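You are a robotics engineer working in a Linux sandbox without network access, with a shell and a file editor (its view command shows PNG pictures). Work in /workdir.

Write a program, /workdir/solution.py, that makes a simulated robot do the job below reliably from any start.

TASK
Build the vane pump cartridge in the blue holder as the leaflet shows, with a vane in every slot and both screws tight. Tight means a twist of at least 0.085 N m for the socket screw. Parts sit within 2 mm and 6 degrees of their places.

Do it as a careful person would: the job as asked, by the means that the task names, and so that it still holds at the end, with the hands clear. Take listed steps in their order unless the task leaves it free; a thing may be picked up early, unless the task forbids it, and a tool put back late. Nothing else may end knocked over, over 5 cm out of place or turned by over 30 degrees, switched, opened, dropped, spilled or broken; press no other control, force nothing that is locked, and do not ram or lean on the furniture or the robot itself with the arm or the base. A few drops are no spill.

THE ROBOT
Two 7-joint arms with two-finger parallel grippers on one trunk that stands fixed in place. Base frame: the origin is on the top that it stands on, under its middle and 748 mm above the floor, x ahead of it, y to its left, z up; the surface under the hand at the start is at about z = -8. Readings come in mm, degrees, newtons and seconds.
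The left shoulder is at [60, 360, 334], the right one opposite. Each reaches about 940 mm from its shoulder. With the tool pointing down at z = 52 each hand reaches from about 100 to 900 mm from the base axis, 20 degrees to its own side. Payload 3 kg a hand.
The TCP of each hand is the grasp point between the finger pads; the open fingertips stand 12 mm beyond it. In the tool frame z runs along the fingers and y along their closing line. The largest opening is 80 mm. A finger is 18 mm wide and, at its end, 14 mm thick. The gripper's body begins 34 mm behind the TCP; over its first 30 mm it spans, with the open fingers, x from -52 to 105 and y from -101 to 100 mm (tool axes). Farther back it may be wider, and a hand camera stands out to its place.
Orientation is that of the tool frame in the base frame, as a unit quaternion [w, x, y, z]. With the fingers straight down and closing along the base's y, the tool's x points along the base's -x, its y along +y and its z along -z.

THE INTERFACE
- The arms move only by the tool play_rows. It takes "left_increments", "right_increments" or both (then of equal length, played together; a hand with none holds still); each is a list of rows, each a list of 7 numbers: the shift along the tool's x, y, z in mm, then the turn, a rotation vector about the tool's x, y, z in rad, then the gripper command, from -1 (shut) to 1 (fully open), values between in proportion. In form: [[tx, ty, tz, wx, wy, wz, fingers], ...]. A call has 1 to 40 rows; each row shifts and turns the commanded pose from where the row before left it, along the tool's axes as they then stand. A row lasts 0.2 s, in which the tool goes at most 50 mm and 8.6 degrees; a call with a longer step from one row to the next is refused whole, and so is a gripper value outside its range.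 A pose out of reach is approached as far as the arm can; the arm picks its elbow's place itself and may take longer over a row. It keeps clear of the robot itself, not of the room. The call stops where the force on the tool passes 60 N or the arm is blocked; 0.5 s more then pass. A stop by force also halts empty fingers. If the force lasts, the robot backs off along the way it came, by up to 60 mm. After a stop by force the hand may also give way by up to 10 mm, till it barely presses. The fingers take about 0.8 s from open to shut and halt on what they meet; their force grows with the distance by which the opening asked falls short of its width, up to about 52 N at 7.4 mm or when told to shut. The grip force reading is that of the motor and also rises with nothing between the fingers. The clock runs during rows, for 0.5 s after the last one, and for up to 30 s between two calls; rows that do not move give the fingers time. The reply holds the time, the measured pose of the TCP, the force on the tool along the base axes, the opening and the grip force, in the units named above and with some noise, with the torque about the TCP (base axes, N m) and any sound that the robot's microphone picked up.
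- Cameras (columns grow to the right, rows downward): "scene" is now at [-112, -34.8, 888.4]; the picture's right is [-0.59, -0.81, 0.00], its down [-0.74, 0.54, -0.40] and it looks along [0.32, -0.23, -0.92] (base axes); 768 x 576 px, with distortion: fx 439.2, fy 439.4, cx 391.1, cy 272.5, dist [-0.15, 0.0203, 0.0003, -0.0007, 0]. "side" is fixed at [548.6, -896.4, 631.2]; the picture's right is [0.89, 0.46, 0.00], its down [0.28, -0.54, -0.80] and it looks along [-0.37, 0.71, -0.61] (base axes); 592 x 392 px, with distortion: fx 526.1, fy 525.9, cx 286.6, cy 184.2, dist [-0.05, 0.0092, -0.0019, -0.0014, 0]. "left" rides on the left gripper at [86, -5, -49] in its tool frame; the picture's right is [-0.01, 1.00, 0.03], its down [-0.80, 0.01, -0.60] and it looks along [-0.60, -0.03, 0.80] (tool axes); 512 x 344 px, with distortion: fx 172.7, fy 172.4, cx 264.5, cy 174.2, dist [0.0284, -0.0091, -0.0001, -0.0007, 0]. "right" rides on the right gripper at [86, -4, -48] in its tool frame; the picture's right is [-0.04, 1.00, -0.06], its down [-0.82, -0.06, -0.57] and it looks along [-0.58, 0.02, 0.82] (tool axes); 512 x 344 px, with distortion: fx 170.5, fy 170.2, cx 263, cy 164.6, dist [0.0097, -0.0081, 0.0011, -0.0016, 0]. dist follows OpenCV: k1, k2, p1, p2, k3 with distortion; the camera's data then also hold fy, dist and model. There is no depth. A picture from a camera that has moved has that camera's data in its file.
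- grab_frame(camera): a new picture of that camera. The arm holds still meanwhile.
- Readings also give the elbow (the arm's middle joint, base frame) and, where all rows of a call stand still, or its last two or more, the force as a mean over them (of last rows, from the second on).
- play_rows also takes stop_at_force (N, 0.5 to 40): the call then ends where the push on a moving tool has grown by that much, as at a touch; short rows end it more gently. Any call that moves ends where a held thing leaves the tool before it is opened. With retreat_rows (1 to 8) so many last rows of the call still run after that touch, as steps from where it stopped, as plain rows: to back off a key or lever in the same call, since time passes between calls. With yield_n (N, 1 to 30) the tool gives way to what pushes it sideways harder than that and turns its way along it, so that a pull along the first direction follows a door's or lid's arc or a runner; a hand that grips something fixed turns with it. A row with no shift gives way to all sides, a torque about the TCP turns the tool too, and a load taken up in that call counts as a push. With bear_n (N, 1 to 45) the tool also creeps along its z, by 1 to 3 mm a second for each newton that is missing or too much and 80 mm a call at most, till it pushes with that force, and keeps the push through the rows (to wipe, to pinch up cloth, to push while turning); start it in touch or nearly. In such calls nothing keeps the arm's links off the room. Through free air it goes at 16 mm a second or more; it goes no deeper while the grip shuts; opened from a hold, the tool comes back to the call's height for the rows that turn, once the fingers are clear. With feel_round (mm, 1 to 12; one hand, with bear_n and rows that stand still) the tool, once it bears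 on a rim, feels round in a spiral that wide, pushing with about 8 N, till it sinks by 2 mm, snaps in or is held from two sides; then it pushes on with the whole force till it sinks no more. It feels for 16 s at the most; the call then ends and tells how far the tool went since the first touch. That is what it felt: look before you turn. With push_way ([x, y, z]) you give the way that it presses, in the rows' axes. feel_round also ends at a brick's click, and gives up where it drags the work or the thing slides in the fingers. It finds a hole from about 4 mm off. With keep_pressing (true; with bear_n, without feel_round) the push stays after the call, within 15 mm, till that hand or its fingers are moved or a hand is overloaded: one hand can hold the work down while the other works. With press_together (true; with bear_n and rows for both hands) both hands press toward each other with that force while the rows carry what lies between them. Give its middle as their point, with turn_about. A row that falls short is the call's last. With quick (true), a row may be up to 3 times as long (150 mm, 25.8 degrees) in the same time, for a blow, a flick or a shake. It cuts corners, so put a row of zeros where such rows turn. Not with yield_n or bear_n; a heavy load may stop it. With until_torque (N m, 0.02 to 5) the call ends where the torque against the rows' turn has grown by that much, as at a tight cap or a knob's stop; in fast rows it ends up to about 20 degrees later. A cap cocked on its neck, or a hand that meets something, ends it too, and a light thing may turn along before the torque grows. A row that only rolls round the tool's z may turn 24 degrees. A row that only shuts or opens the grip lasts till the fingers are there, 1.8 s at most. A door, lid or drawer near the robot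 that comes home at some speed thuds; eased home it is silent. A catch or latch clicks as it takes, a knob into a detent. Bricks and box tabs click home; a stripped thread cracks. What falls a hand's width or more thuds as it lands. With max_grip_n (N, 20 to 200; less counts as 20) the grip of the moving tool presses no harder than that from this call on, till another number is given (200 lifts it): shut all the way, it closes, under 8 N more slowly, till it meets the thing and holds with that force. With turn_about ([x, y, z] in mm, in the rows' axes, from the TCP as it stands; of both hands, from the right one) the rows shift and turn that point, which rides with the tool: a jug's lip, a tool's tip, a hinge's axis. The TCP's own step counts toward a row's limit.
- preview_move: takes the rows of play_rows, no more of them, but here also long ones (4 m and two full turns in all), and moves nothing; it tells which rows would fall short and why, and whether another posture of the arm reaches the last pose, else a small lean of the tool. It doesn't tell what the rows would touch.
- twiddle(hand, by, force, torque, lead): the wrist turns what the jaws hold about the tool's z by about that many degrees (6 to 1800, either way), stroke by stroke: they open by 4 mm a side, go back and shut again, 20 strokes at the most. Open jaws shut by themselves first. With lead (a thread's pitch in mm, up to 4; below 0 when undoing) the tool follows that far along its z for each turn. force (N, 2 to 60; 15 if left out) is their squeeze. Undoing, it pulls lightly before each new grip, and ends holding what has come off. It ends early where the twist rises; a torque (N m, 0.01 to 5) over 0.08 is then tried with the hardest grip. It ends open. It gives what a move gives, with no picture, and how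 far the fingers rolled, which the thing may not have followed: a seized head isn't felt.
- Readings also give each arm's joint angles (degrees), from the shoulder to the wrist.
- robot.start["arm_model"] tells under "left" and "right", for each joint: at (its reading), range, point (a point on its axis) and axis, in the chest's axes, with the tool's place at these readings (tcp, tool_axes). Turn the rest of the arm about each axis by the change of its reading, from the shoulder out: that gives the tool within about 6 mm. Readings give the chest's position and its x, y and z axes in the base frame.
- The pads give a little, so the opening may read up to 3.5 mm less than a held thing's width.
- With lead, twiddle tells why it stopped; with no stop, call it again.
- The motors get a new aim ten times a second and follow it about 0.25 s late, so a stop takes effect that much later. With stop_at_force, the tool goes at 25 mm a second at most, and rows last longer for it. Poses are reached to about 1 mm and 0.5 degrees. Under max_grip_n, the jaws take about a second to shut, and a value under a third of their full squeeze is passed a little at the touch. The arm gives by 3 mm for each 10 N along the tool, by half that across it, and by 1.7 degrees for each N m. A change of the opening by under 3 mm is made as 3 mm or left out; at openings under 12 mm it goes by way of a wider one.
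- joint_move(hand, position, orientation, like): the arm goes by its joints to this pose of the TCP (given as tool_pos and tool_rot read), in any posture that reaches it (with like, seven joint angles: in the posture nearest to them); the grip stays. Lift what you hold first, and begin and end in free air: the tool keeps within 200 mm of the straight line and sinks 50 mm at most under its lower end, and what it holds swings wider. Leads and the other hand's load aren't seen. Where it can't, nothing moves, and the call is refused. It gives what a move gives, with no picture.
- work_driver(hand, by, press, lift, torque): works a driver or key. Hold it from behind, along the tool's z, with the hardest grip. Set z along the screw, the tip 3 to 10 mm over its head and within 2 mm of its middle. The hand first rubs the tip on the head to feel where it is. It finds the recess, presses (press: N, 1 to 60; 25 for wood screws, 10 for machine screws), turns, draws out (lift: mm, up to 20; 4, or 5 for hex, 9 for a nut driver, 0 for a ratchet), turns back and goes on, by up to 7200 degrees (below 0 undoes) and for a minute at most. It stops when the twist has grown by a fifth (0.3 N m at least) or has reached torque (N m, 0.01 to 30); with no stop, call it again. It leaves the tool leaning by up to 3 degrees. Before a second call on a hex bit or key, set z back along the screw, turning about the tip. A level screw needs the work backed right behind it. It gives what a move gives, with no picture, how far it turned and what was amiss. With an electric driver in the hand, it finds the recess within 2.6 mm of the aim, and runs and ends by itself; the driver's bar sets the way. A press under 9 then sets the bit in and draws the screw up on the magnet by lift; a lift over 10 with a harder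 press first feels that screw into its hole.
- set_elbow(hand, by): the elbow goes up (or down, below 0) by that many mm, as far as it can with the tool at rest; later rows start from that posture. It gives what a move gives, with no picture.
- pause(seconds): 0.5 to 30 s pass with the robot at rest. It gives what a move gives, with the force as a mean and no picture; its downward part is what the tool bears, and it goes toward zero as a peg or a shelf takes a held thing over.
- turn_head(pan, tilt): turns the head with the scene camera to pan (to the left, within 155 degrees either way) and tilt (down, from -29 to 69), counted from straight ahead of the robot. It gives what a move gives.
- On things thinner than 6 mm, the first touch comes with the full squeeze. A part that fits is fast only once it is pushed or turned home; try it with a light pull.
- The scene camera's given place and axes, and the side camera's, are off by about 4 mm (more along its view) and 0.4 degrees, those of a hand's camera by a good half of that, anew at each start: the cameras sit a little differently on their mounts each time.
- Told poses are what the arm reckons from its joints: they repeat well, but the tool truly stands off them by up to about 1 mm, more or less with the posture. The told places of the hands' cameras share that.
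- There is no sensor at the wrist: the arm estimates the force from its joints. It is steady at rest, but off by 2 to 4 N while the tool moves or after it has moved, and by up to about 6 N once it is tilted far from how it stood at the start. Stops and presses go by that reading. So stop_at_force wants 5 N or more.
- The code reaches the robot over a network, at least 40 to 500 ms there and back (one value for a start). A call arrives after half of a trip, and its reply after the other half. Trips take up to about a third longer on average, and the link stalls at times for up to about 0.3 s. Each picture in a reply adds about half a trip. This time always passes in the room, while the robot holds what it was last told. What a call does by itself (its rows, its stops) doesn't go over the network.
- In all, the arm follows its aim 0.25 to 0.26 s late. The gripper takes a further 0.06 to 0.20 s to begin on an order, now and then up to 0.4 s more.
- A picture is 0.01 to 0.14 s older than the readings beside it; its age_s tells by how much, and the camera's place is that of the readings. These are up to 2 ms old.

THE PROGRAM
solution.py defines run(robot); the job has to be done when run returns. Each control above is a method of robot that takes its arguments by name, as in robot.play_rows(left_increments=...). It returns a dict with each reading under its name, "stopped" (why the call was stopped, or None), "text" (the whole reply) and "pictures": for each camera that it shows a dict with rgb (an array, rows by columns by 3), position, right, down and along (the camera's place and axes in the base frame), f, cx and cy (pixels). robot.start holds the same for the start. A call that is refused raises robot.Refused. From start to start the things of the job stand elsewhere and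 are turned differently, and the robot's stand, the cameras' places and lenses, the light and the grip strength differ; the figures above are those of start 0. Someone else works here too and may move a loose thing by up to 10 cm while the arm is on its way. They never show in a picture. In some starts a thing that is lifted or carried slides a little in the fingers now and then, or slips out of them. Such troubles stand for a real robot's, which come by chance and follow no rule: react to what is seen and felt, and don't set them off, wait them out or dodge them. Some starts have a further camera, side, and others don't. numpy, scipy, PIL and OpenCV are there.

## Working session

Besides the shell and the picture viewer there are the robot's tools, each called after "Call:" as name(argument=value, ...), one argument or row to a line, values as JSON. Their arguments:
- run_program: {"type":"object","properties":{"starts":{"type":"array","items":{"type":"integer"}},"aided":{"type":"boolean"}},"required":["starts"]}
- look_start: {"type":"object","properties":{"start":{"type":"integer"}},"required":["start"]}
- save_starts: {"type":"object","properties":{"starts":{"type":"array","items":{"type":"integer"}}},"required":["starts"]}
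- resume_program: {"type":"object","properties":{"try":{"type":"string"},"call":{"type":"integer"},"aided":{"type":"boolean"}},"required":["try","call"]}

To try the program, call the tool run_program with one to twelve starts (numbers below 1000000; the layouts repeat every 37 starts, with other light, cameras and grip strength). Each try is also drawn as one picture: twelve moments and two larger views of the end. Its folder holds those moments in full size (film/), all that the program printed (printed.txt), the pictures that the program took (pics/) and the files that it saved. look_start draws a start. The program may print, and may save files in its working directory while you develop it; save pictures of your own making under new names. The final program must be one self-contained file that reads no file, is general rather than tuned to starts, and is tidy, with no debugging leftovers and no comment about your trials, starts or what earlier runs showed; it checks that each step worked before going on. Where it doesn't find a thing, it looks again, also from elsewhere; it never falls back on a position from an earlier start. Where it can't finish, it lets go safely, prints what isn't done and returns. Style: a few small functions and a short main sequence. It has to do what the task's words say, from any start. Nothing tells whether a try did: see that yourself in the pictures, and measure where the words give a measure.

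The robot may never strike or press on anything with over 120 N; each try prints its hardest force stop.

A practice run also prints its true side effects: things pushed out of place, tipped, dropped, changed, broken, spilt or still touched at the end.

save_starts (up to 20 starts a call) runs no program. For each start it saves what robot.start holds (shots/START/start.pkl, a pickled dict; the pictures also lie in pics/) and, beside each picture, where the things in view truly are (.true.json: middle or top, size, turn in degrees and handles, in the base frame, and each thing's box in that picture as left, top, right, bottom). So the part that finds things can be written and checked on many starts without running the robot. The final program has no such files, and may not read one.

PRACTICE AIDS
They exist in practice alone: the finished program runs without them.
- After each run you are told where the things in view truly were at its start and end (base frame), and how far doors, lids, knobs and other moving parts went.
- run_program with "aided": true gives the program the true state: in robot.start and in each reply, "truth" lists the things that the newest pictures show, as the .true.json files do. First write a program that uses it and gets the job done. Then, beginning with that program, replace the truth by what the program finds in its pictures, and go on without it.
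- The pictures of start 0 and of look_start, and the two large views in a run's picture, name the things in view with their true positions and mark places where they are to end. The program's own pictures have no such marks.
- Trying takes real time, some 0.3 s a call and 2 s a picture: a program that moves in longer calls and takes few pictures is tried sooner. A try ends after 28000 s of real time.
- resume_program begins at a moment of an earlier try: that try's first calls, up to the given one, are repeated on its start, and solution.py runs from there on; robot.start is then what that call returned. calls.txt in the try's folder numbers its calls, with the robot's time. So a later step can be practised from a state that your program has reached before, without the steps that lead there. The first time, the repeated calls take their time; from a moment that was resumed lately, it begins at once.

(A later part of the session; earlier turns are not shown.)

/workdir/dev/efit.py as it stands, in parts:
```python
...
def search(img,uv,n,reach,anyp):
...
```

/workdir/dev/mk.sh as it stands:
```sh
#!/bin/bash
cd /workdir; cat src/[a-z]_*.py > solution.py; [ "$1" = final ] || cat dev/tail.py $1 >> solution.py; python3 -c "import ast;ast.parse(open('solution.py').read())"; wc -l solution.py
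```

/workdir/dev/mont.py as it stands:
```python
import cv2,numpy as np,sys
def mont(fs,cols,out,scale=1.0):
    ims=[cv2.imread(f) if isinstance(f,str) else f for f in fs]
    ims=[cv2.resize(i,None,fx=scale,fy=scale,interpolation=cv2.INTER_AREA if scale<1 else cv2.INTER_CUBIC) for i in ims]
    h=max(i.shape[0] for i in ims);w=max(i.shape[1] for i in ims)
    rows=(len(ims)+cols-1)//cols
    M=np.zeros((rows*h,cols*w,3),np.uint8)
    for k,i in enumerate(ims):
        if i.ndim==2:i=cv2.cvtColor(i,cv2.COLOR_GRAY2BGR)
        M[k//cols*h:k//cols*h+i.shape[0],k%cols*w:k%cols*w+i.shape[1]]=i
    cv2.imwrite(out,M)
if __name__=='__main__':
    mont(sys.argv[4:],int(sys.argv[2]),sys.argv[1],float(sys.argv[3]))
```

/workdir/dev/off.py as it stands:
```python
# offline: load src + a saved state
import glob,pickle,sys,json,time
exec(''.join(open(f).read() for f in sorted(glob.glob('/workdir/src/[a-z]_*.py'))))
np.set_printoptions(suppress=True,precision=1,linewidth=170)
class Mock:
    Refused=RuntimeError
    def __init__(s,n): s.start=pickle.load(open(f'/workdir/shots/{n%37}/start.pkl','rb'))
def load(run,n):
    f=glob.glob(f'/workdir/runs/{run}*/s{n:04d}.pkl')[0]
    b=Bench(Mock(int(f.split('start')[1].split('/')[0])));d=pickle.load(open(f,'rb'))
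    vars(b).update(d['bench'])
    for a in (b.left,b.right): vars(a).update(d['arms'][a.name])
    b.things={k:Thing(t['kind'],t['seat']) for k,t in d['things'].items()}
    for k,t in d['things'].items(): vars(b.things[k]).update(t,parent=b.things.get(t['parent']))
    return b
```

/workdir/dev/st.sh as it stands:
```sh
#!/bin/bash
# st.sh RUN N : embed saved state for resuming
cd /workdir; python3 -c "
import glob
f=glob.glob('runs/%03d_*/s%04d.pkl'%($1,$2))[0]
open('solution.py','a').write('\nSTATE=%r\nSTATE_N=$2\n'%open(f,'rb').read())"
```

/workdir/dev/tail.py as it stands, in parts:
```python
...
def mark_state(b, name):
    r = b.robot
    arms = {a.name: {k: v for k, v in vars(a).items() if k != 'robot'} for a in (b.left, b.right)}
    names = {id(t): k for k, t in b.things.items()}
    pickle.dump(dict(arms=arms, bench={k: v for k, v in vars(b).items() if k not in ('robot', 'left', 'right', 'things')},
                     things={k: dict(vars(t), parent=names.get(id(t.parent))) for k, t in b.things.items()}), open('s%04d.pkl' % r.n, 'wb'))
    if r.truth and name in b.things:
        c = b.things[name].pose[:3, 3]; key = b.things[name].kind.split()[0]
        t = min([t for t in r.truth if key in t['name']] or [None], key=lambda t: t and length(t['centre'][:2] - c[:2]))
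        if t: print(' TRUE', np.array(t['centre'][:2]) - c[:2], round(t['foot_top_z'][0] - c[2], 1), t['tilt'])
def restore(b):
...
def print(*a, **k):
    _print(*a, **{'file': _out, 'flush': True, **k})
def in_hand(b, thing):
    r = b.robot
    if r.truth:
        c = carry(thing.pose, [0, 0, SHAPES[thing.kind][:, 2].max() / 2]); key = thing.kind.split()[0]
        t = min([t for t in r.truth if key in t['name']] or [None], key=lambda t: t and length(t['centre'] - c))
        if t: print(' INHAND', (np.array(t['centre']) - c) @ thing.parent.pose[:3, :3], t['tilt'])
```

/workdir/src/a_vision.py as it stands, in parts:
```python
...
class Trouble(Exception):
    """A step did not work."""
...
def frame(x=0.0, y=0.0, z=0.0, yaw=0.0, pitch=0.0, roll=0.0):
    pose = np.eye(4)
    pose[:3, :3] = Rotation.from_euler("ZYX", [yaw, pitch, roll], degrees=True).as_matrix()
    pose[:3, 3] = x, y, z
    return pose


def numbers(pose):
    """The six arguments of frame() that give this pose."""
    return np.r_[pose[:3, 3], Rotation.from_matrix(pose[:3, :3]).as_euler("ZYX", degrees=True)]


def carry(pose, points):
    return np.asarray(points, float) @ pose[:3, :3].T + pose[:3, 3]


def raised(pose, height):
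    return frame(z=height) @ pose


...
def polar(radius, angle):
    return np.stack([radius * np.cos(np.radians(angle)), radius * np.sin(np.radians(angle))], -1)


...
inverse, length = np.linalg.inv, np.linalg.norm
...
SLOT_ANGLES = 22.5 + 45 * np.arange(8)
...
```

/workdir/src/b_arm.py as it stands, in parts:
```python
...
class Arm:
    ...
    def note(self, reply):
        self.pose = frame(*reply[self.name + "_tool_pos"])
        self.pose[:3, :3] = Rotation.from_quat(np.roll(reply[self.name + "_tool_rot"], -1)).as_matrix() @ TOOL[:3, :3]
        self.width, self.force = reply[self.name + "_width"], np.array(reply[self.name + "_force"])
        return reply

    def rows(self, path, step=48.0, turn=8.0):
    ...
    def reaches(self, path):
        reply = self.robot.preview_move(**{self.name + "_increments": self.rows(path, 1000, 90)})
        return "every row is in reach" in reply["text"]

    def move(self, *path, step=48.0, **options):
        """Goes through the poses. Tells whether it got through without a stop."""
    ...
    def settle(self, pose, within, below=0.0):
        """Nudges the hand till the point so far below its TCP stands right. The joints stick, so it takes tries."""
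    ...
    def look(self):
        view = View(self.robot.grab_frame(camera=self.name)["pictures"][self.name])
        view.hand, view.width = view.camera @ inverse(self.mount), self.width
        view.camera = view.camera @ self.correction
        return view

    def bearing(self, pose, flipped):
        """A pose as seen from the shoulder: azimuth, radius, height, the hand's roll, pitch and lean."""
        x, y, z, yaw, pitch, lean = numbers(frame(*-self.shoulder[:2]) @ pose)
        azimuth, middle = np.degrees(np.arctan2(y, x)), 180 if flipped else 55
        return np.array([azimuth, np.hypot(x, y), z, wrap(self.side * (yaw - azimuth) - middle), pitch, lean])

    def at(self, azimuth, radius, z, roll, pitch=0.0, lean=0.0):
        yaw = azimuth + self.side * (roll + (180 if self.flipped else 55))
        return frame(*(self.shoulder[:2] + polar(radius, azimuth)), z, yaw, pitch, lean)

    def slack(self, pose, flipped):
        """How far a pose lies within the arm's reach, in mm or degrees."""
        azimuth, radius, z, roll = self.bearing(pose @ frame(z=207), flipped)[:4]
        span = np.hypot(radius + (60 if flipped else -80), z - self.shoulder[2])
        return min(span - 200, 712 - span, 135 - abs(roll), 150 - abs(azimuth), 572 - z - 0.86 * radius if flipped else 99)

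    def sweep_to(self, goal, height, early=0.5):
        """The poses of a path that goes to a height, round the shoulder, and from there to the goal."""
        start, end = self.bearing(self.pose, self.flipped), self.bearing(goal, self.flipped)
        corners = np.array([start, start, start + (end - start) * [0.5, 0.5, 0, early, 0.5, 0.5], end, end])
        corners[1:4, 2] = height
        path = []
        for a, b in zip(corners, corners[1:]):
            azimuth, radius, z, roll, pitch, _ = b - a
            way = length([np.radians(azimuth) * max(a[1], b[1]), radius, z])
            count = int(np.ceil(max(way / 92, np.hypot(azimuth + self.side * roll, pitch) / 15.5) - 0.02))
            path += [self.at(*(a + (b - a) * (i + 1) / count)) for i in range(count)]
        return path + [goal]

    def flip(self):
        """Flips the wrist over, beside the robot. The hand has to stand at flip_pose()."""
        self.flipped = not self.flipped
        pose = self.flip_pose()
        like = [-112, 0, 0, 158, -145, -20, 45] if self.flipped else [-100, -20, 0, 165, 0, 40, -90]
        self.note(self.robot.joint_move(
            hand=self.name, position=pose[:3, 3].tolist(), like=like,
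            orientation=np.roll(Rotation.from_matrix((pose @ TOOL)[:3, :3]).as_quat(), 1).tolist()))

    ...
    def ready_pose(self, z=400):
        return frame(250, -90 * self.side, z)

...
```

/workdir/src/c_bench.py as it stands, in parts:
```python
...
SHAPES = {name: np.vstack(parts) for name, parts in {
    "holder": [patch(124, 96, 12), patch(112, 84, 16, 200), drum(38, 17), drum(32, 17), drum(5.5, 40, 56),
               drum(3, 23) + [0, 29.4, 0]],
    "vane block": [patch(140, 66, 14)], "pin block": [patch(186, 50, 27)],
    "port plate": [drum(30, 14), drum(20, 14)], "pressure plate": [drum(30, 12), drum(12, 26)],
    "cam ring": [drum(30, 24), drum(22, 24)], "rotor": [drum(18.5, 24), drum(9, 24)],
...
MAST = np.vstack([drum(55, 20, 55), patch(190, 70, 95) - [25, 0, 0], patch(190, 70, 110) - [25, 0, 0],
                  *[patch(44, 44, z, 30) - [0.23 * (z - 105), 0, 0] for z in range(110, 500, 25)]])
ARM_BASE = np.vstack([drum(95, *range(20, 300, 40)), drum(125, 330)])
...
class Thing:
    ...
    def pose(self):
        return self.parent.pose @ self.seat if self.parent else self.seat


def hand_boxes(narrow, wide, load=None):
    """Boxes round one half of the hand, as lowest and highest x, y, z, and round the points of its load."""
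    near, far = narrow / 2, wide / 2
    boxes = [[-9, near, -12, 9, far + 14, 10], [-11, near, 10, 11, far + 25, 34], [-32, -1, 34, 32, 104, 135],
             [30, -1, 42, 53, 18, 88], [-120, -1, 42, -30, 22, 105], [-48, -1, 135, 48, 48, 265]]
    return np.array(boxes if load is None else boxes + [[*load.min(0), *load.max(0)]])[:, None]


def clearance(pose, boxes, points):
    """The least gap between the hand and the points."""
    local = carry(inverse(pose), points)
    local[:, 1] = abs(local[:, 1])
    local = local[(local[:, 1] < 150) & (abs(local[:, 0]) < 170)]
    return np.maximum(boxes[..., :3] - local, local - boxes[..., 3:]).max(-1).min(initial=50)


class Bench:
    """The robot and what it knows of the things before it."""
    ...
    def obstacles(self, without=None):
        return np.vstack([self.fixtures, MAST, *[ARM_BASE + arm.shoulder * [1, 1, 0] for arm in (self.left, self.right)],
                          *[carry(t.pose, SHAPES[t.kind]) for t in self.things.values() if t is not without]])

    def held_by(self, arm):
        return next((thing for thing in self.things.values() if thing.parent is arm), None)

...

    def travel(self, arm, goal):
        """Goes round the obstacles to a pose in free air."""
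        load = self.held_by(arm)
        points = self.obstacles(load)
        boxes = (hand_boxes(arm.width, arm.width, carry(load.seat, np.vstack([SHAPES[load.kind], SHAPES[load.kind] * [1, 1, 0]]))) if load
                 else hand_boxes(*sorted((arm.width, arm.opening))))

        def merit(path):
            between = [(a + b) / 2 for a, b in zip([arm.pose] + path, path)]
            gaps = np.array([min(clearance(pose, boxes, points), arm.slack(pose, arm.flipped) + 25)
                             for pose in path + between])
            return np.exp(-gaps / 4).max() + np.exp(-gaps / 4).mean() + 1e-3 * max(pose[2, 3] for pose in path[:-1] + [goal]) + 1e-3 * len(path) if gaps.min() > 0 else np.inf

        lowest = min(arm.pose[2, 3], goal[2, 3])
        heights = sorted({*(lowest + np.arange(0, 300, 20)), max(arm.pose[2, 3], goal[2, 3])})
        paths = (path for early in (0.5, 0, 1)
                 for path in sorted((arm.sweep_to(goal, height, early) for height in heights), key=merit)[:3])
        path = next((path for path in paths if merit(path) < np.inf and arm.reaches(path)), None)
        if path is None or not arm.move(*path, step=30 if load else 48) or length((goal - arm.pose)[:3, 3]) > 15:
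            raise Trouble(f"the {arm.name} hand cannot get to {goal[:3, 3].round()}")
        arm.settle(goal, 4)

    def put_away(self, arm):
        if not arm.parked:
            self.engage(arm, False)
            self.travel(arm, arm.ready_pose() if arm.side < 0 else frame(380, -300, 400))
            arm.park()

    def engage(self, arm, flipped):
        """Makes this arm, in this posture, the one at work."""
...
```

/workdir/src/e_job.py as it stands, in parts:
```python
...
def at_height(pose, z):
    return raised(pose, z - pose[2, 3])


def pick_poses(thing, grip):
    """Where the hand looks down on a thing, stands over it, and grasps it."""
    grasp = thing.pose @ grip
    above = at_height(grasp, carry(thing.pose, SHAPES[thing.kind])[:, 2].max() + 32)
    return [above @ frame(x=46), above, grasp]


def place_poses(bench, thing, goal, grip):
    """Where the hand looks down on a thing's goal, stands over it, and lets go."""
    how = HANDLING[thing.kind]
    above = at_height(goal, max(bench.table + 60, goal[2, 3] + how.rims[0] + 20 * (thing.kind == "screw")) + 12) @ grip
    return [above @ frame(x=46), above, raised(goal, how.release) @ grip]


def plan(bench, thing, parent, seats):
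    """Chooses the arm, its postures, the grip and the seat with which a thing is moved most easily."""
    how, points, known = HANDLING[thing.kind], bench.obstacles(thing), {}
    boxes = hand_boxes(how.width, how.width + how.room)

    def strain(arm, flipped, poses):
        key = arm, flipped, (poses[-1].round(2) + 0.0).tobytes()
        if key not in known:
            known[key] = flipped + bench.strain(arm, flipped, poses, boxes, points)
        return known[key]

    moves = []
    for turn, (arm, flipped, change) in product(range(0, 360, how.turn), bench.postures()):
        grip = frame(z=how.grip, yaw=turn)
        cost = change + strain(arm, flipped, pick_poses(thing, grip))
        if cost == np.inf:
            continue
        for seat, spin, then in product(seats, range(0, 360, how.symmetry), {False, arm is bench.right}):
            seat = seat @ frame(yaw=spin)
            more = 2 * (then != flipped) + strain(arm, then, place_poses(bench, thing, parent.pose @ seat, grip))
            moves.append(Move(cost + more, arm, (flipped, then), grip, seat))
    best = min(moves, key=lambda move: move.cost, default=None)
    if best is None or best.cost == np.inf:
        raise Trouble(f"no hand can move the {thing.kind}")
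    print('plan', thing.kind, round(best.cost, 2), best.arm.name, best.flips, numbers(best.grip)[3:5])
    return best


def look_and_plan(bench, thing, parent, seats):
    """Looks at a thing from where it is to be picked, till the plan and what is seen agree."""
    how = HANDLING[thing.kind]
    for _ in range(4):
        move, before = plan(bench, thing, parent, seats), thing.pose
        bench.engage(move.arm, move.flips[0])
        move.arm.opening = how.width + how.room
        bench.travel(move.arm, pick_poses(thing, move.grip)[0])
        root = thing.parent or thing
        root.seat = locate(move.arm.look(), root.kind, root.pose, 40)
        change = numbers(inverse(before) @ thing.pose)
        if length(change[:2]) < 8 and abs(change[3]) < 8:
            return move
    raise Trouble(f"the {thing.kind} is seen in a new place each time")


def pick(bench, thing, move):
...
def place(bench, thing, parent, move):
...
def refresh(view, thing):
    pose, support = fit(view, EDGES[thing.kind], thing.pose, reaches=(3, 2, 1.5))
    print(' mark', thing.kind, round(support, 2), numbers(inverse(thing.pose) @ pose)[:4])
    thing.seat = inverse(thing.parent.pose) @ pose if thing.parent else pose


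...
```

```bash
cd /workdir && sed -E 's/ +/ /g' runs/020_start16/out.txt | grep -v "mark\|grasp\|seated" | cut -c1-130
```

```text
plan vane 7.72 left (False, False) [180. 0.]
#237 locate vane block 0.78 0.7 [ 252.49 -279.23 -8.01 67.05] moved [ 0.04 -0.3 0. -0.11]
Traceback (most recent call last):
 File "solution.py", line 810, in run
 _run(r)
 ~~~~^^^
 File "solution.py", line 760, in run
 transfer(bench, f"vane {i + 1}", "rotor", [frame(*polar(14.2, a), 0, a) for a in SLOT_ANGLES])
 ~~~~~~~~^^^^^^^^^^^^^^^^^^^^^^^^^^^^^^^^^^^^^^^^^^^^^^^^^^^^^^^^^^^^^^^^^^^^^^^^^^^^^^^^^^^^^^
 File "solution.py", line 744, in transfer
 place(bench, thing, parent, move)
 ~~~~~^^^^^^^^^^^^^^^^^^^^^^^^^^^^
 File "solution.py", line 708, in place
 bench.travel(arm, place_poses(bench, thing, parent.pose @ move.seat, move.grip)[0])
 ~~~~~~~~~~~~^^^^^^^^^^^^^^^^^^^^^^^^^^^^^^^^^^^^^^^^^^^^^^^^^^^^^^^^^^^^^^^^^^^^^^^
 File "solution.py", line 510, in travel
 raise Trouble(f"the {arm.name} hand cannot get to {goal[:3, 3].round()}")
<run_path>.Trouble: the left hand cannot get to [328. -71. 91.]

calls 242 cpu 1
```

```bash
cd /workdir && tail -2 runs/020_start16/log.txt | cut -c1-400; cd dev; cat kin.py; python3 - <<'E'
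from off import *
b=load('018',234);t=b.things['vane 6'];a=b.left
P=pick_poses(t,frame(z=27,yaw=180));pts=b.obstacles(t);bx=hand_boxes(3,3)
a.pose=raised(P[1],4)
m=plan(b,t,b.things['rotor'],[frame(*polar(14.2, x), 0, x) for x in SLOT_ANGLES])
for yaw in (-64,):
  g=frame(328,-71,91,yaw)
  print(a.bearing(a.pose,False),a.bearing(g,False))
  for e in (.5,0,1):
    for h in (57,97,137): print(e,h,np.array([clearance(p,bx,pts) for p in a.sweep_to(g,h,e)]))
print(b.robot.start['arm_model']['right'])
E
```

```text
241 399.2 play_rows {'left_increments': 3} [229.2, -289.3, 23.6] [-1.0, -1.3, 0.0] 2.2 [90.7, 48.7, -16.7, 95.8, 20.2, 38.3, 40.7] {} 
242 400.6 play_rows {'left_increments': 3} [228.9, -288.1, 56.4] [0.1, -0.5, -0.4] 2.2 [91.1, 44.7, -17.4, 97.3, 19.0, 41.1, 40.9] {} 
from lib0 import *
from scipy.optimize import least_squares
def rot(a,t):
    K=np.array([[0,-a[2],a[1]],[a[2],0,-a[0]],[-a[1],a[0],0]]);return np.eye(3)+np.sin(t)*K+(1-np.cos(t))*K@K
def fk(m,q):
    R=np.eye(3);t=np.array([0,0,334.]);pts=[]
    for a,p,d in zip(m['axis'],np.array(m['point']),np.radians(np.array(q)-m['at'])):
        pts.append(R@p+t);M=rot(a,d);t=t+R@(p-M@p);R=R@M
    return R@m['tcp']+t,R@np.array(m['tool_axes']).T,np.array(pts)
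if __name__=='__main__':
    m=pickle.load(open('../shots/0/start.pkl','rb'))['arm_model']['right'];lo,hi=np.array(m['range']).T
    for r in (160,200,250,300,400):
      for z in (20,90,150):
        q=np.array([0,10,0,160,0,15,0.]);print(r,z,end=': ')
        for phi in (180,150,120,90,60,30,0):
            if phi==180:q=np.array([0,10,0,160,180,-15,0.])
            W=np.array([60+r-88*np.cos(np.radians(phi)),-360+88*np.sin(np.radians(phi)),z+207])
            def res(q):
                p,R,pts=fk(m,q);return np.r_[p-[60+r,-360,z],200*(R-DOWN).ravel(),(pts[4]-W)*.3]
            s=least_squares(res,q,max_nfev=60)
            if s.cost<1:
                q=s.x;mg=np.minimum(q-lo,hi-q)[:6];e=fk(m,q)[2][3]
                print(f'{phi}:[{mg.min():.0f}j{mg.argmin()+1} q5={q[4]:.0f} q7={q[6]:.0f} ez{e[2]:.0f}]',end=' ')
        print()
plan vane 7.69 left (False, False) [180.   0.]
[ -75.4  670.5   56.5 -107.6    0.     0. ] [-58.1 507.8  91.  -49.1   0.    0. ]
0.5 57 [27.6 39.  25.8 -3.2 29.  29. ]
0.5 97 [-5.4 27.6 50.  36.5 35.  29.  29. ]
0.5 137 [-5.4 27.6 50.  50.  50.  29.  29. ]
0 57 [33.5 39.  37.  25.  10.3 -3.2 29.  29. ]
0 97 [-5.4 33.5 50.  50.  43.  35.  35.  29.  29. ]
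0 137 [-5.4 33.5 50.  50.  50.  50.  50.  29.  29. ]
1 57 [ 7.8 34.  39.  39.  36.  -3.2 29.  29. ]
1 97 [-5.4  7.8 35.5 50.  50.  43.  35.  29.  29. ]
1 137 [-5.4  7.8 35.5 50.  50.  50.  50.  29.  29. ]
{'at': [-18.44, -20.5, 0.71, 143.61, 0.29, 56.9, -17.95], 'range': [[-164.0, 164.0], [-99.0, 99.0], [-164.0, 164.0], [6.0, 174.0], [-164.0, 164.0], [-33.0, 179.0], [-209.0, 119.0]], 'point': [[60.0, -360.0, 0.0], [60.0, -360.0, 0.0], [-45.0, -325.0, 296.0], [28.6, -348.5, 324.9], [377.7, -461.0, 184.2], [377.7, -461.0, 184.2], [461.4, -488.1, 77.2]], 'axis': [[0.0, 0.0, 1.0], [0.3163, 0.9487, 0.0], [-0.3322, 0.1108, 0.9367], [0.3052, 0.9523, -0.0044], [0.7969, -0.2579, -0.5463], [0.3078, 0.9514, -0.0001], [-0.0002, -0.0001, -1.0]], 'slides': [False, False, False, False, False, False, False], 'tcp': [461.4, -488.1, -22.8], 'tool_axes': [[-1.0, -0.0004, 0.0002], [-0.0004, 1.0, -0.0001], [-0.0002, -0.0001, -1.0]]}
```

```bash
cd /workdir && python3 - <<'E'
p='src/b_arm.py';s=open(p).read()
a=s.index('    def sweep_to');b=s.index('    def flip(self)')
s=s[:a]+'''    def path(self, corners):
        """The poses of a path that goes round the shoulder from bearing to bearing."""
        path = []
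        for a, b in zip(corners, corners[1:]):
            azimuth, radius, z, roll, pitch, lean = b - a
            way = length([np.radians(azimuth) * max(a[1], b[1]), radius, z])
            count = int(np.ceil(max(way / 29, length([azimuth + self.side * roll, pitch, lean]) / 7.8) - 0.02))
            path += [self.at(*(a + (b - a) * (i + 1) / count)) for i in range(count)]
        return path

'''+s[b:]
s=s.replace('''        reply = self.robot.preview_move(**{self.name + "_increments": self.rows(path, 1000, 90)})''','''        rows = self.rows(path[::-1 - len(path) // 36][::-1], 1000, 90)
        reply = self.robot.preview_move(**{self.name + "_increments": rows})''')
open(p,'w').write(s)
p='src/c_bench.py';s=open(p).read()
a=s.index('    def travel');b=s.index('    def put_away')
s=s[:a]+'''    def route(self, arm, goal):
        """A path to the goal that keeps off the obstacles: over them if it can be, else with random detours."""
        load = self.held_by(arm)
        points = self.obstacles(load)
        boxes = hand_boxes(arm.width, arm.width if load else arm.opening, load)

        def gap(pose):
            return min(clearance(pose, boxes, points), arm.slack(pose, arm.flipped) + 25)

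        ends = np.array([arm.bearing(pose, arm.flipped) for pose in (arm.pose, goal)])
        start, end, chance = gap(arm.pose), gap(goal), np.random.default_rng(0)
        for trial in range(600):
            corners = ends[[0, 0, 1, 1]]
            corners[1:3, 2] = ends[:, 2].max() + 20 * (trial % 10)
            if trial >= 10:
                corners[1:3] = (corners[1:3] + ends) / 2 + chance.normal(size=(2, 6)) * [10, 60, 40, 25, 0, 0]
            path = arm.path(corners) + [goal]
            steps = np.arange(len(path))
            wanted = np.minimum(np.minimum(start + steps, end + steps[::-1] - 1) - 2, 18 - trial / 40)
            if all(gap(pose) > least for pose, least in zip(path, wanted)) and arm.reaches(path):
                print(' route', trial) if trial > 9 else None
                return path
        raise Trouble(f"the {arm.name} hand finds no way to {goal[:3, 3].round()}")

    def travel(self, arm, goal):
        if not arm.move(*self.route(arm, goal)) or length((goal - arm.pose)[:3, 3]) > 15:
            raise Trouble(f"the {arm.name} hand was stopped on its way to {goal[:3, 3].round()}")
        arm.settle(goal, 4)

'''+s[b:]
s=s.replace('''    near, far = narrow / 2, wide / 2''','''    near, far = sorted((narrow / 2, wide / 2))''')
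s=s.replace('''    return np.array(boxes if load is None else boxes + [[*load.min(0), *load.max(0)]])[:, None]''','''    if load:
        points = carry(load.seat, np.vstack([SHAPES[load.kind], SHAPES[load.kind] * [1, 1, 0]]))
        boxes.append([*points.min(0), *points.max(0)])
    return np.array(boxes)[:, None]''')
open(p,'w').write(s)
E
dev/mk.sh; dev/st.sh 18 234
```

```text
852 solution.py
```

Call:
resume_program(
  try="018_start16",
  call=234,
  aided=true,
)

```text
start 16: the program ran to its end; ended at 445 s after 39 calls; force stops 0; side effects: none; picture: runs/021_start16/film.png
truly, at the start (base frame, mm): notched port plate middle [457.0, -27.0, -1.0], turned 28.0 degrees; slotted rotor middle [170.0, 82.0, 4.0], turned 42.0 degrees; cam ring middle [213.0, -34.0, 4.0], turned 80.0 degrees; hubbed pressure plate middle [374.0, 146.0, 5.0], turned 67.0 degrees; vane middle [256.0, -223.0, 9.0], turned 157.0 degrees; vane middle [242.0, -256.0, 9.0], turned 157.0 degrees; vane middle [228.0, -290.0, 9.0], turned 157.0 degrees; vane middle [213.0, -323.0, 9.0], turned 157.0 degrees; vane middle [289.0, -237.0, 9.0], turned 157.0 degrees; vane middle [275.0, -271.0, 9.0], turned 157.0 degrees; vane middle [261.0, -304.0, 9.0], turned 157.0 degrees; vane middle [247.0, -337.0, 9.0], turned 157.0 degrees; dowel pin middle [407.0, -159.0, 20.0], turned -112.0 degrees; dowel pin middle [406.0, -193.0, 20.0], turned -105.0 degrees; socket screw middle [404.0, -227.0, 23.0], turned 109.0 degrees; socket screw middle [403.0, -261.0, 23.0], turned -125.0 degrees
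truly, at the end (base frame, mm): notched port plate middle [314.0, -42.0, 11.0], turned -83.0 degrees; slotted rotor middle [314.0, -42.0, 30.0], turned 96.0 degrees; cam ring middle [315.0, -42.0, 30.0], turned 96.0 degrees; hubbed pressure plate middle [374.0, 146.0, 5.0], turned 67.0 degrees; vane middle [318.0, -29.0, 30.0], turned -106.0 degrees; vane middle [310.0, -56.0, 30.0], turned 74.0 degrees; vane middle [307.0, -30.0, 30.0], turned 119.0 degrees; vane middle [214.0, -322.0, 9.0], turned 157.0 degrees; vane middle [326.0, -35.0, 30.0], turned 27.0 degrees; vane middle [301.0, -49.0, 30.0], turned 29.0 degrees; vane middle [321.0, -55.0, 30.0], turned 119.0 degrees; vane middle [247.0, -336.0, 9.0], turned 157.0 degrees; dowel pin middle [334.0, -59.0, 27.0], turned -89.0 degrees; dowel pin middle [296.0, -26.0, 28.0], turned -56.0 degrees; socket screw middle [404.0, -227.0, 23.0], turned 109.0 degrees; socket screw middle [403.0, -261.0, 23.0], turned -125.0 degrees
```

```bash
cd /workdir && sed -E 's/ +/ /g' runs/021_start16/out.txt | grep -v "mark\|grasp\|seated" | cut -c1-130
```

```text
plan vane 7.72 left (False, False) [180. 0.]
#237 locate vane block 0.78 0.71 [ 252.48 -279.21 -8.01 67.04] moved [ 0.05 -0.29 0. -0.12]
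 route 12
#244 INHAND [-0.75 -0.4 0.36] 0
 rim [-0.35 0.23 25.9 -0.07 -0.1 0.06] [ 1.3 0.6 -0.3]
 down [ 0.48 -0.56 19. -0.07 -0.1 0.06] [0.4 0.2 1.3]
 TRUE [-0.17 0.45] 0.0 0
plan vane 6.9 left (False, False) [180. 0.]
#256 locate vane block 0.84 0.75 [ 252.29 -279.21 -8.01 67.11] moved [-0.07 0.17 0. 0.07]
#263 INHAND [-0.44 0.39 0.76] 0
 rim [ 0.11 0.37 25.9 0.02 -0.1 0.06] [ 0. -0.7 -0.8]
 down [ 0.26 -0.18 18.1 0.02 -0.1 0.06] [1.4 0.9 0.9]
 TRUE [-0.06 0.18] 0.0 0
Traceback (most recent call last):
 File "solution.py", line 818, in run
 _run(r)
 ~~~~^^^
 File "solution.py", line 768, in run
 transfer(bench, f"vane {i + 1}", "rotor", [frame(*polar(14.2, a), 0, a) for a in SLOT_ANGLES])
 ~~~~~~~~^^^^^^^^^^^^^^^^^^^^^^^^^^^^^^^^^^^^^^^^^^^^^^^^^^^^^^^^^^^^^^^^^^^^^^^^^^^^^^^^^^^^^^
 File "solution.py", line 750, in transfer
 move = look_and_plan(bench, thing, parent, seats)
 File "solution.py", line 668, in look_and_plan
 move, before = plan(bench, thing, parent, seats), thing.pose
 ~~~~^^^^^^^^^^^^^^^^^^^^^^^^^^^^^
 File "solution.py", line 659, in plan
 raise Trouble(f"no hand can move the {thing.kind}")
<run_path>.Trouble: no hand can move the vane

calls 273 cpu 1
```

```bash
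cd /workdir && cat > dev/x1.py <<'E'
def _run(robot):
    import re
    b = Bench(robot); restore(b); a = b.left
    b.travel(a, a.ready_pose())
    res = []
    bx = hand_boxes(a.width, a.width)
    def probe(tag, A, B, pts):
        n = 30; path = [at_height(A, 300), A] + [frame(*((B - A)[:3, 3] * (i + 1) / n)) @ A for i in range(n)]
        rows = a.rows(path, 1000, 90)
        t = robot.preview_move(left_increments=rows)['text']
        m = re.search(r'row (\d+): ([^;]*);', t)
        if not m: print(tag, 'free', t[:60]); return
        k = int(m[1]) - (len(rows) - len(path)) - 1
        print(tag, numbers(path[k])[:5].round(), m[2][-25:], round(clearance(path[k], bx, pts), 1))
    for az in (0, 45, 90):
        for z in (15, 70, 160):
            for dy, pitch in ((180, 0), (90, 0), (0, 0)):
                probe(f'mast az{az} z{z} dy{dy}', frame(*polar(260 if az < 90 else 200, -az), z, -az + dy, pitch), frame(*polar(50, -az), z, -az + dy, pitch), MAST)
    for z in (15, 70, 160):
        for dy in (180, 90, 0):
            probe(f'base z{z} dy{dy}', frame(*(polar(280, 60) + [60, -360]), z, 60 + dy), frame(*(polar(100, 60) + [60, -360]), z, 60 + dy), ARM_BASE + [60, -360, 0])
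E
dev/mk.sh dev/x1.py; dev/st.sh 21 273; cd dev; python3 - <<'E'
import json,pickle
for n in (4,9,13,21,33,12,26,30,20,10,32,8,23,36):
    d=json.load(open(f'../shots/{n}/all.json'));d=d if isinstance(d,list) else d.values()
    print(n,[(t['name'].split()[-2][:4],int(t['centre'][0]),int(t['centre'][1])) for t in d if t['size'][0]>30 and t['size'][0]<65])
print(set(t['name'] for t in d))
c=pickle.load(open('coarse.pkl','rb'));print(type(c),c[0] if 0 in c else list(c)[:3])
E
```

```text
873 solution.py
4 [('port', 328, 255), ('slot', 99, 24), ('cam', 183, 115), ('pres', 352, -40), ('blue', 668, -468)]
9 [('port', 352, -104), ('slot', 113, -20), ('cam', 206, -161), ('pres', 287, -40)]
13 [('port', 314, 120), ('slot', 53, 100), ('cam', 185, 1), ('pres', 452, 75)]
21 [('port', 213, 133), ('slot', 91, -62), ('cam', 359, 272), ('pres', 430, 59)]
33 [('port', 163, 99), ('slot', 100, -14), ('cam', -57, -96), ('pres', 287, -24)]
12 [('port', 153, 0), ('slot', 201, -268), ('cam', -86, -77), ('pres', 136, -162)]
26 [('port', 120, 240), ('slot', 412, -17), ('cam', 262, 98), ('pres', 386, 192)]
30 [('port', 327, 122), ('slot', 203, 20), ('cam', 391, -77), ('pres', 80, 201)]
20 [('port', 184, 242), ('slot', 135, -129), ('cam', 381, 87), ('pres', 301, 90)]
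10 [('port', 96, 206), ('slot', 208, 232), ('cam', 249, 92), ('pres', 112, 53)]
32 [('port', 216, -257), ('slot', 128, -94), ('cam', 400, -29), ('pres', 319, -40)]
8 [('port', 381, 264), ('slot', 420, 149), ('cam', 287, 347), ('pres', 232, 146)]
23 [('port', 407, -75), ('slot', 224, 201), ('cam', 326, 144), ('pres', 371, 367)]
36 [('port', 376, -85), ('slot', 218, 69), ('cam', 288, 309), ('pres', 338, 141)]
{'notched port plate', 'dowel pin', 'slotted rotor', 'socket screw', 'cam ring', 'vane', 'hubbed pressure plate'}Traceback (most recent call last):
  File "<stdin>", line 6, in <module>
FileNotFoundError: [Errno 2] No such file or directory: 'coarse.pkl'
```

Call:
resume_program(
  try="021_start16",
  call=273,
  aided=true,
)

```text
start 16: the program ran to its end; ended at 463 s after 38 calls; force stops 0; side effects: none; picture: runs/022_start16/film.png
truly, at the start (base frame, mm): notched port plate middle [457.0, -27.0, -1.0], turned 28.0 degrees; slotted rotor middle [170.0, 82.0, 4.0], turned 42.0 degrees; cam ring middle [213.0, -34.0, 4.0], turned 80.0 degrees; hubbed pressure plate middle [374.0, 146.0, 5.0], turned 67.0 degrees; vane middle [256.0, -223.0, 9.0], turned 157.0 degrees; vane middle [242.0, -256.0, 9.0], turned 157.0 degrees; vane middle [228.0, -290.0, 9.0], turned 157.0 degrees; vane middle [213.0, -323.0, 9.0], turned 157.0 degrees; vane middle [289.0, -237.0, 9.0], turned 157.0 degrees; vane middle [275.0, -271.0, 9.0], turned 157.0 degrees; vane middle [261.0, -304.0, 9.0], turned 157.0 degrees; vane middle [247.0, -337.0, 9.0], turned 157.0 degrees; dowel pin middle [407.0, -159.0, 20.0], turned -112.0 degrees; dowel pin middle [406.0, -193.0, 20.0], turned -105.0 degrees; socket screw middle [404.0, -227.0, 23.0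], turned 109.0 degrees; socket screw middle [403.0, -261.0, 23.0], turned -125.0 degrees
truly, at the end (base frame, mm): notched port plate middle [314.0, -42.0, 11.0], turned -83.0 degrees; slotted rotor middle [314.0, -42.0, 30.0], turned 96.0 degrees; cam ring middle [315.0, -42.0, 30.0], turned 96.0 degrees; hubbed pressure plate middle [374.0, 146.0, 5.0], turned 67.0 degrees; vane middle [318.0, -29.0, 30.0], turned -106.0 degrees; vane middle [310.0, -56.0, 30.0], turned 74.0 degrees; vane middle [307.0, -30.0, 30.0], turned 119.0 degrees; vane middle [214.0, -322.0, 9.0], turned 157.0 degrees; vane middle [326.0, -35.0, 30.0], turned 27.0 degrees; vane middle [301.0, -49.0, 30.0], turned 29.0 degrees; vane middle [321.0, -55.0, 30.0], turned 119.0 degrees; vane middle [247.0, -336.0, 9.0], turned 157.0 degrees; dowel pin middle [334.0, -59.0, 27.0], turned -89.0 degrees; dowel pin middle [296.0, -26.0, 28.0], turned -56.0 degrees; socket screw middle [404.0, -227.0, 23.0], turned 109.0 degrees; socket screw middle [403.0, -261.0, 23.0], turned -125.0 degrees
```

```bash
cd /workdir && sed -E 's/ +/ /g' runs/022_start16/out.txt | cut -c1-130
```

```text
mast az0 z15 dy180 [260. 0. 300. 180. 0.] uld meet the robot's body 50.0
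mast az0 z15 dy90 [162. 0. 15. 90. 0.] uld meet the robot's body -12.0
mast az0 z15 dy0 [134. 0. 15. 0. 0.] uld meet the robot's body -9.8
mast az0 z70 dy180 [260. 0. 300. 180. 0.] uld meet the robot's body 50.0
mast az0 z70 dy90 [155. 0. 70. 90. 0.] uld meet the robot's body -6.0
mast az0 z70 dy0 [113. 0. 70. 0. 0.] uld meet the robot's body -1.0
mast az0 z160 dy180 [260. 0. 300. 180. 0.] uld meet the robot's body 50.0
mast az0 z160 dy90 [162. 0. 160. 90. 0.] uld meet the robot's body 50.0
mast az0 z160 dy0 [ 92. 0. 160. 0. 0.] uld meet the robot's body -1.0
mast az45 z15 dy180 [ 184. -184. 300. 135. 0.] uld meet the robot's body 50.0
mast az45 z15 dy90 [ 115. -115. 15. 45. 0.] uld meet the robot's body -9.5
mast az45 z15 dy0 [ 100. -100. 15. -45. 0.] uld meet the robot's body -11.3
mast az45 z70 dy180 [ 184. -184. 300. 135. 0.] uld meet the robot's body 50.0
mast az45 z70 dy90 [ 115. -115. 70. 45. 0.] uld meet the robot's body -6.0
mast az45 z70 dy0 [ 80. -80. 70. -45. 0.] uld meet the robot's body -11.3
mast az45 z160 dy180 [ 184. -184. 300. 135. 0.] uld meet the robot's body 50.0
mast az45 z160 dy90 [ 100. -100. 160. 45. 0.] uld meet the robot's body 18.9
mast az45 z160 dy0 [ 70. -70. 160. -45. 0.] uld meet the robot's body -6.6
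mast az90 z15 dy180 [ 0. -200. 300. 90. 0.] uld meet the robot's body 50.0
mast az90 z15 dy90 [ 0. -200. 300. 0. 0.] would meet the other arm 50.0
mast az90 z15 dy0 [ 0. -200. 300. -90. 0.] uld meet the robot's body 50.0
mast az90 z70 dy180 [ 0. -200. 300. 90. 0.] uld meet the robot's body 50.0
mast az90 z70 dy90 [ 0. -200. 300. 0. 0.] would meet the other arm 50.0
mast az90 z70 dy0 [ 0. -200. 300. -90. 0.] uld meet the robot's body 50.0
mast az90 z160 dy180 [ 0. -200. 300. 90. 0.] uld meet the robot's body 50.0
mast az90 z160 dy90 [ 0. -200. 300. 0. 0.] would meet the other arm 50.0
mast az90 z160 dy0 [ 0. -200. 300. -90. 0.] uld meet the robot's body 50.0
base z15 dy180 [ 137. -227. 15. -120. 0.] uld meet the robot's body 6.0
base z15 dy90 [ 200. -118. 300. 150. 0.] uld meet the robot's body 50.0
base z15 dy0 [ 164. -180. 15. 60. 0.] uld meet the robot's body -6.7
base z70 dy180 [ 137. -227. 70. -120. 0.] uld meet the robot's body -5.0
base z70 dy90 [ 200. -118. 300. 150. 0.] uld meet the robot's body 50.0
base z70 dy0 [ 167. -175. 70. 60. 0.] uld meet the robot's body -1.0
base z160 dy180 [ 122. -253. 160. -120. 0.] would meet the other arm -23.0
base z160 dy90 [ 200. -118. 300. 150. 0.] uld meet the robot's body 50.0
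base z160 dy0 [ 149. -206. 160. 60. 0.] would meet the other arm -10.9
calls 311 cpu 0
```

```bash
cd /workdir && find . -name coarse.pkl; cat dev/c1.py; ls shots/5 shots/5/pics; python3 - <<'E'
import json,glob,collections
c=collections.Counter()
for n in range(37):
    names=set()
    for f in glob.glob(f'shots/{n}/pics/*.true.json'):
        d=json.load(open(f)); d=d['things'] if isinstance(d,dict) else d
        names|={t['name'] for t in d}
    c.update(names)
print(c)
E
```

```text
./shots/3/coarse.pkl
./shots/23/coarse.pkl
./shots/33/coarse.pkl
./shots/8/coarse.pkl
./shots/5/coarse.pkl
./shots/17/coarse.pkl
./shots/35/coarse.pkl
./shots/26/coarse.pkl
./shots/27/coarse.pkl
./shots/21/coarse.pkl
./shots/9/coarse.pkl
./shots/2/coarse.pkl
./shots/11/coarse.pkl
./shots/25/coarse.pkl
./shots/13/coarse.pkl
./shots/6/coarse.pkl
./shots/14/coarse.pkl
./shots/19/coarse.pkl
./shots/29/coarse.pkl
./shots/30/coarse.pkl
./shots/24/coarse.pkl
./shots/36/coarse.pkl
./shots/7/coarse.pkl
./shots/0/coarse.pkl
./shots/31/coarse.pkl
./shots/22/coarse.pkl
./shots/20/coarse.pkl
./shots/10/coarse.pkl
./shots/18/coarse.pkl
./shots/15/coarse.pkl
./shots/32/coarse.pkl
./shots/12/coarse.pkl
./shots/16/coarse.pkl
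./shots/4/coarse.pkl
./shots/1/coarse.pkl
./shots/28/coarse.pkl
./shots/34/coarse.pkl
import sys,json,pickle,time;sys.path[:0]=['/workdir/src','/workdir/dev']
from a_vision import *
from mont import mont
TN={'port plate':'notched port plate','pressure plate':'hubbed pressure plate','cam ring':'cam ring','rotor':'slotted rotor'}
ims=[]
for s in map(int,sys.argv[1:]):
    p=pickle.load(open(f'/workdir/shots/{s}/start.pkl','rb'))['pictures']['scene'];v=View(p);T=json.load(open(f'/workdir/shots/{s}/all.json'))
    t0=time.time();lf=find_leaflet(v,-5);t1=time.time()
    o=f'{s:2d} '+(f'leaf {numbers(lf[0])[[0,1,3]].round()} {lf[1]:.0f}' if lf else 'NOLEAF')
    for a in T:
        if a['name']=='leaflet' and lf: o+=f" (true {carry(frame(*a['centre'],a['yaw']),[0,-a['size'][1]/2,0])[:2].round()} {a['yaw']} {a['size'][0]})"
    found={}
    def allowed(g):
        ok=np.ones(g.shape[:2],bool)
        if lf:
            l=carry(inverse(lf[0]),g);ok&=(l[...,1]<0)|(abs(l[...,0])>lf[1]/2+.25*l[...,1])
        if cur.endswith('block'): ok&=length(g[...,:2]-found['holder'][:2,3],axis=-1)<380
        for n,P in found.items():
            l=carry(inverse(P),g);ok&=(abs(l[...,:2])>abs(EDGES[n][:,:2]).max(0)+5).any(-1)
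        return ok
    for n in EDGES:
        cur=n
        sc,P=sweep(v,n,np.array([250,-60,-5.]),460,2,allowed);found[n]=P
        if n in TN: c=[a for a in T if a['name']==TN[n]][0];e=length(P[:2,3]-c['centre'][:2]);o+=f" | {n[:4]} {sc:.2f} {'BAD' if e>15 else ''}{e:.0f} {wrap(numbers(P)[3]-c['yaw'],PERIODS[n]):.0f}"
        else:
            if n!='holder':
                e=length(P[:2,3]-np.mean([a['centre'] for a in T if a['name'][:4] in (('vane',) if n[0]=='v' else ('sock',))],0)[:2]);o+=f" | {n[:4]} {sc:.2f} {'BAD' if e>40 else ''}"
                if n[0]=='p':o+=f'{numbers(right_way_round(v,n,P))[3]:.0f}'
            else:o+=f" | hold {sc:.2f} {numbers(right_way_round(v,n,P))[[0,1,3]].round()}"
    pickle.dump((lf,found),open(f'/workdir/shots/{s}/coarse.pkl','wb'))
    print(o,f'{t1-t0:.0f}+{time.time()-t1:.0f}s',flush=True)
shots/5:
all.json
coarse.pkl
pics
start.pkl

shots/5/pics:
000_left.json
000_left.png
000_left.true.json
000_right.json
000_right.png
000_right.true.json
000_scene.json
000_scene.png
000_scene.true.json
000_side.json
000_side.png
000_side.true.json
Counter({'slotted rotor': 37, 'notched port plate': 37, 'dowel pin': 37, 'socket screw': 37, 'cam ring': 37, 'hubbed pressure plate': 37, 'vane': 36, 't-handle hex key': 8, 'leaflet': 7, 'pin block': 5, 'marking blue bottle': 2, 'vane block': 2})
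```

```bash
cd /workdir
python3 - <<'E'
p='src/e_job.py';s=open(p).read()
s=s.replace('''            known[key] = flipped + bench.strain(arm, flipped, poses, boxes, points)''','''            known[key] = flipped + bench.strain(arm, flipped, poses[1:], boxes, points) + min(3, bench.strain(arm, flipped, poses[:1], boxes, points))''')
s=s.replace('''        bench.travel(move.arm, pick_poses(thing, move.grip)[0])
''','''        bench.travel(move.arm, vantage(bench, move.arm, pick_poses(thing, move.grip)[1]))
''')
s=s.replace('''    bench.travel(arm, place_poses(bench, thing, parent.pose @ move.seat, move.grip)[0])''','''    bench.travel(arm, vantage(bench, arm, place_poses(bench, thing, parent.pose @ move.seat, move.grip)[1]))''')
s=s.replace('''def plan(bench''','''def vantage(bench, arm, above):
    load = bench.held_by(arm)
    boxes, points = hand_boxes(arm.width, arm.width if load else arm.opening, load), bench.obstacles(load)
    x = min((46, 35, 24, 12, 0), key=lambda x: bench.strain(arm, arm.flipped, [above @ frame(x=x)], boxes, points) - x / 12)
    return above @ frame(x=x)


def tighten(bench):
    key, block = bench.things["key"], bench.things["pin block"]
    move = look_and_plan(bench, key, block, [key.seat])
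    pick(bench, key, move)
    arm = move.arm
    for name in ("screw 1", "screw 2"):
        screw = bench.things[name]
        boxes, points = hand_boxes(17, 17, key), bench.obstacles(key)
        flipped, over = min(((flipped, raised(screw.pose @ frame(yaw=yaw), 51 + 9 + 6) @ inverse(key.seat)) for yaw in range(0, 360, 10) for flipped in {False, arm.flipped}),
                   key=lambda c: 2 * c[0] + bench.strain(arm, c[0], [c[1] @ frame(yaw=turn) for turn in (-90, -45, 0, 45, 90)], boxes, points))
        bench.engage(arm, flipped)
        bench.travel(arm, vantage(bench, arm, raised(over, 10)))
        view = arm.look()
        in_hand(bench, key)
        refresh(view, bench.things["holder"])
        refresh(view, bench.things["pressure plate"])
        over = raised(screw.pose @ frame(yaw=numbers(inverse(screw.pose) @ over @ key.seat)[3]), 66) @ inverse(key.seat)
        arm.move(raised(over, 10))
        arm.move(over, stop_at_force=8)
        arm.settle(over, 0.5, 76)
        mark_state(bench, "")
        for _ in range(5):
            reply = arm.note(bench.robot.work_driver(hand=arm.name, by=7200, press=10, lift=5, torque=0.2))
            print(reply["text"][:100], numbers(inverse(over) @ arm.pose))
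            in_hand(bench, key)
            if reply["stopped"]:
                break
            arm.move(raised(arm.pose, 9))
            arm.move(at_height(over, arm.pose[2, 3]))
        arm.move(raised(arm.pose, 30))
        arm.look()
    place(bench, key, block, move)


def plan(bench''')
s+='    tighten(bench)\n'
open(p,'w').write(s)
p='dev/tail.py';s=open(p).read()
s=s.replace("names = {id(t): k for k, t in b.things.items()}","names = {id(t): k for k, t in [*b.things.items(), ('left', b.left), ('right', b.right)]}")
s=s.replace("parent=b.things.get(t['parent'])","parent=dict(b.things, left=b.left, right=b.right).get(t['parent'])")
open(p,'w').write(s)
E
dev/mk.sh; dev/st.sh 21 273
```

```text
894 solution.py
```

Call:
resume_program(
  try="021_start16",
  call=273,
  aided=true,
)

```text
start 16: the program ran to its end; ended at 445 s after 0 calls; force stops 0; side effects: none; picture: runs/023_start16/film.png
truly, at the start (base frame, mm): notched port plate middle [457.0, -27.0, -1.0], turned 28.0 degrees; slotted rotor middle [170.0, 82.0, 4.0], turned 42.0 degrees; cam ring middle [213.0, -34.0, 4.0], turned 80.0 degrees; hubbed pressure plate middle [374.0, 146.0, 5.0], turned 67.0 degrees; vane middle [256.0, -223.0, 9.0], turned 157.0 degrees; vane middle [242.0, -256.0, 9.0], turned 157.0 degrees; vane middle [228.0, -290.0, 9.0], turned 157.0 degrees; vane middle [213.0, -323.0, 9.0], turned 157.0 degrees; vane middle [289.0, -237.0, 9.0], turned 157.0 degrees; vane middle [275.0, -271.0, 9.0], turned 157.0 degrees; vane middle [261.0, -304.0, 9.0], turned 157.0 degrees; vane middle [247.0, -337.0, 9.0], turned 157.0 degrees; dowel pin middle [407.0, -159.0, 20.0], turned -112.0 degrees; dowel pin middle [406.0, -193.0, 20.0], turned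 -105.0 degrees; socket screw middle [404.0, -227.0, 23.0], turned 109.0 degrees; socket screw middle [403.0, -261.0, 23.0], turned -125.0 degrees
truly, at the end (base frame, mm): notched port plate middle [314.0, -42.0, 11.0], turned -83.0 degrees; slotted rotor middle [314.0, -42.0, 30.0], turned 96.0 degrees; cam ring middle [315.0, -42.0, 30.0], turned 96.0 degrees; hubbed pressure plate middle [374.0, 146.0, 5.0], turned 67.0 degrees; vane middle [318.0, -29.0, 30.0], turned -106.0 degrees; vane middle [310.0, -56.0, 30.0], turned 74.0 degrees; vane middle [307.0, -30.0, 30.0], turned 119.0 degrees; vane middle [214.0, -322.0, 9.0], turned 157.0 degrees; vane middle [326.0, -35.0, 30.0], turned 27.0 degrees; vane middle [301.0, -49.0, 30.0], turned 29.0 degrees; vane middle [321.0, -55.0, 30.0], turned 119.0 degrees; vane middle [247.0, -336.0, 9.0], turned 157.0 degrees; dowel pin middle [334.0, -59.0, 27.0], turned -89.0 degrees; dowel pin middle [296.0, -26.0, 28.0], turned -56.0 degrees; socket screw middle [404.0, -227.0, 23.0], turned 109.0 degrees; socket screw middle [403.0, -261.0, 23.0], turned -125.0 degrees
```

```bash
cd /workdir && sed -E 's/ +/ /g' runs/023_start16/out.txt | grep -v "mark\|seated" | cut -c1-500
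```

```text
Traceback (most recent call last):
 File "solution.py", line 860, in run
 _run(r)
 ~~~~^^^
 File "solution.py", line 809, in run
 transfer(bench, f"vane {i + 1}", "rotor", [frame(*polar(14.2, a), 0, a) for a in SLOT_ANGLES])
 ~~~~~~~~^^^^^^^^^^^^^^^^^^^^^^^^^^^^^^^^^^^^^^^^^^^^^^^^^^^^^^^^^^^^^^^^^^^^^^^^^^^^^^^^^^^^^^
 File "solution.py", line 791, in transfer
 move = look_and_plan(bench, thing, parent, seats)
 File "solution.py", line 709, in look_and_plan
 move, before = plan(bench, thing, parent, seats), thing.pose
 ~~~~^^^^^^^^^^^^^^^^^^^^^^^^^^^^^
 File "solution.py", line 700, in plan
 raise Trouble(f"no hand can move the {thing.kind}")
<run_path>.Trouble: no hand can move the vane

calls 273 cpu 0
```

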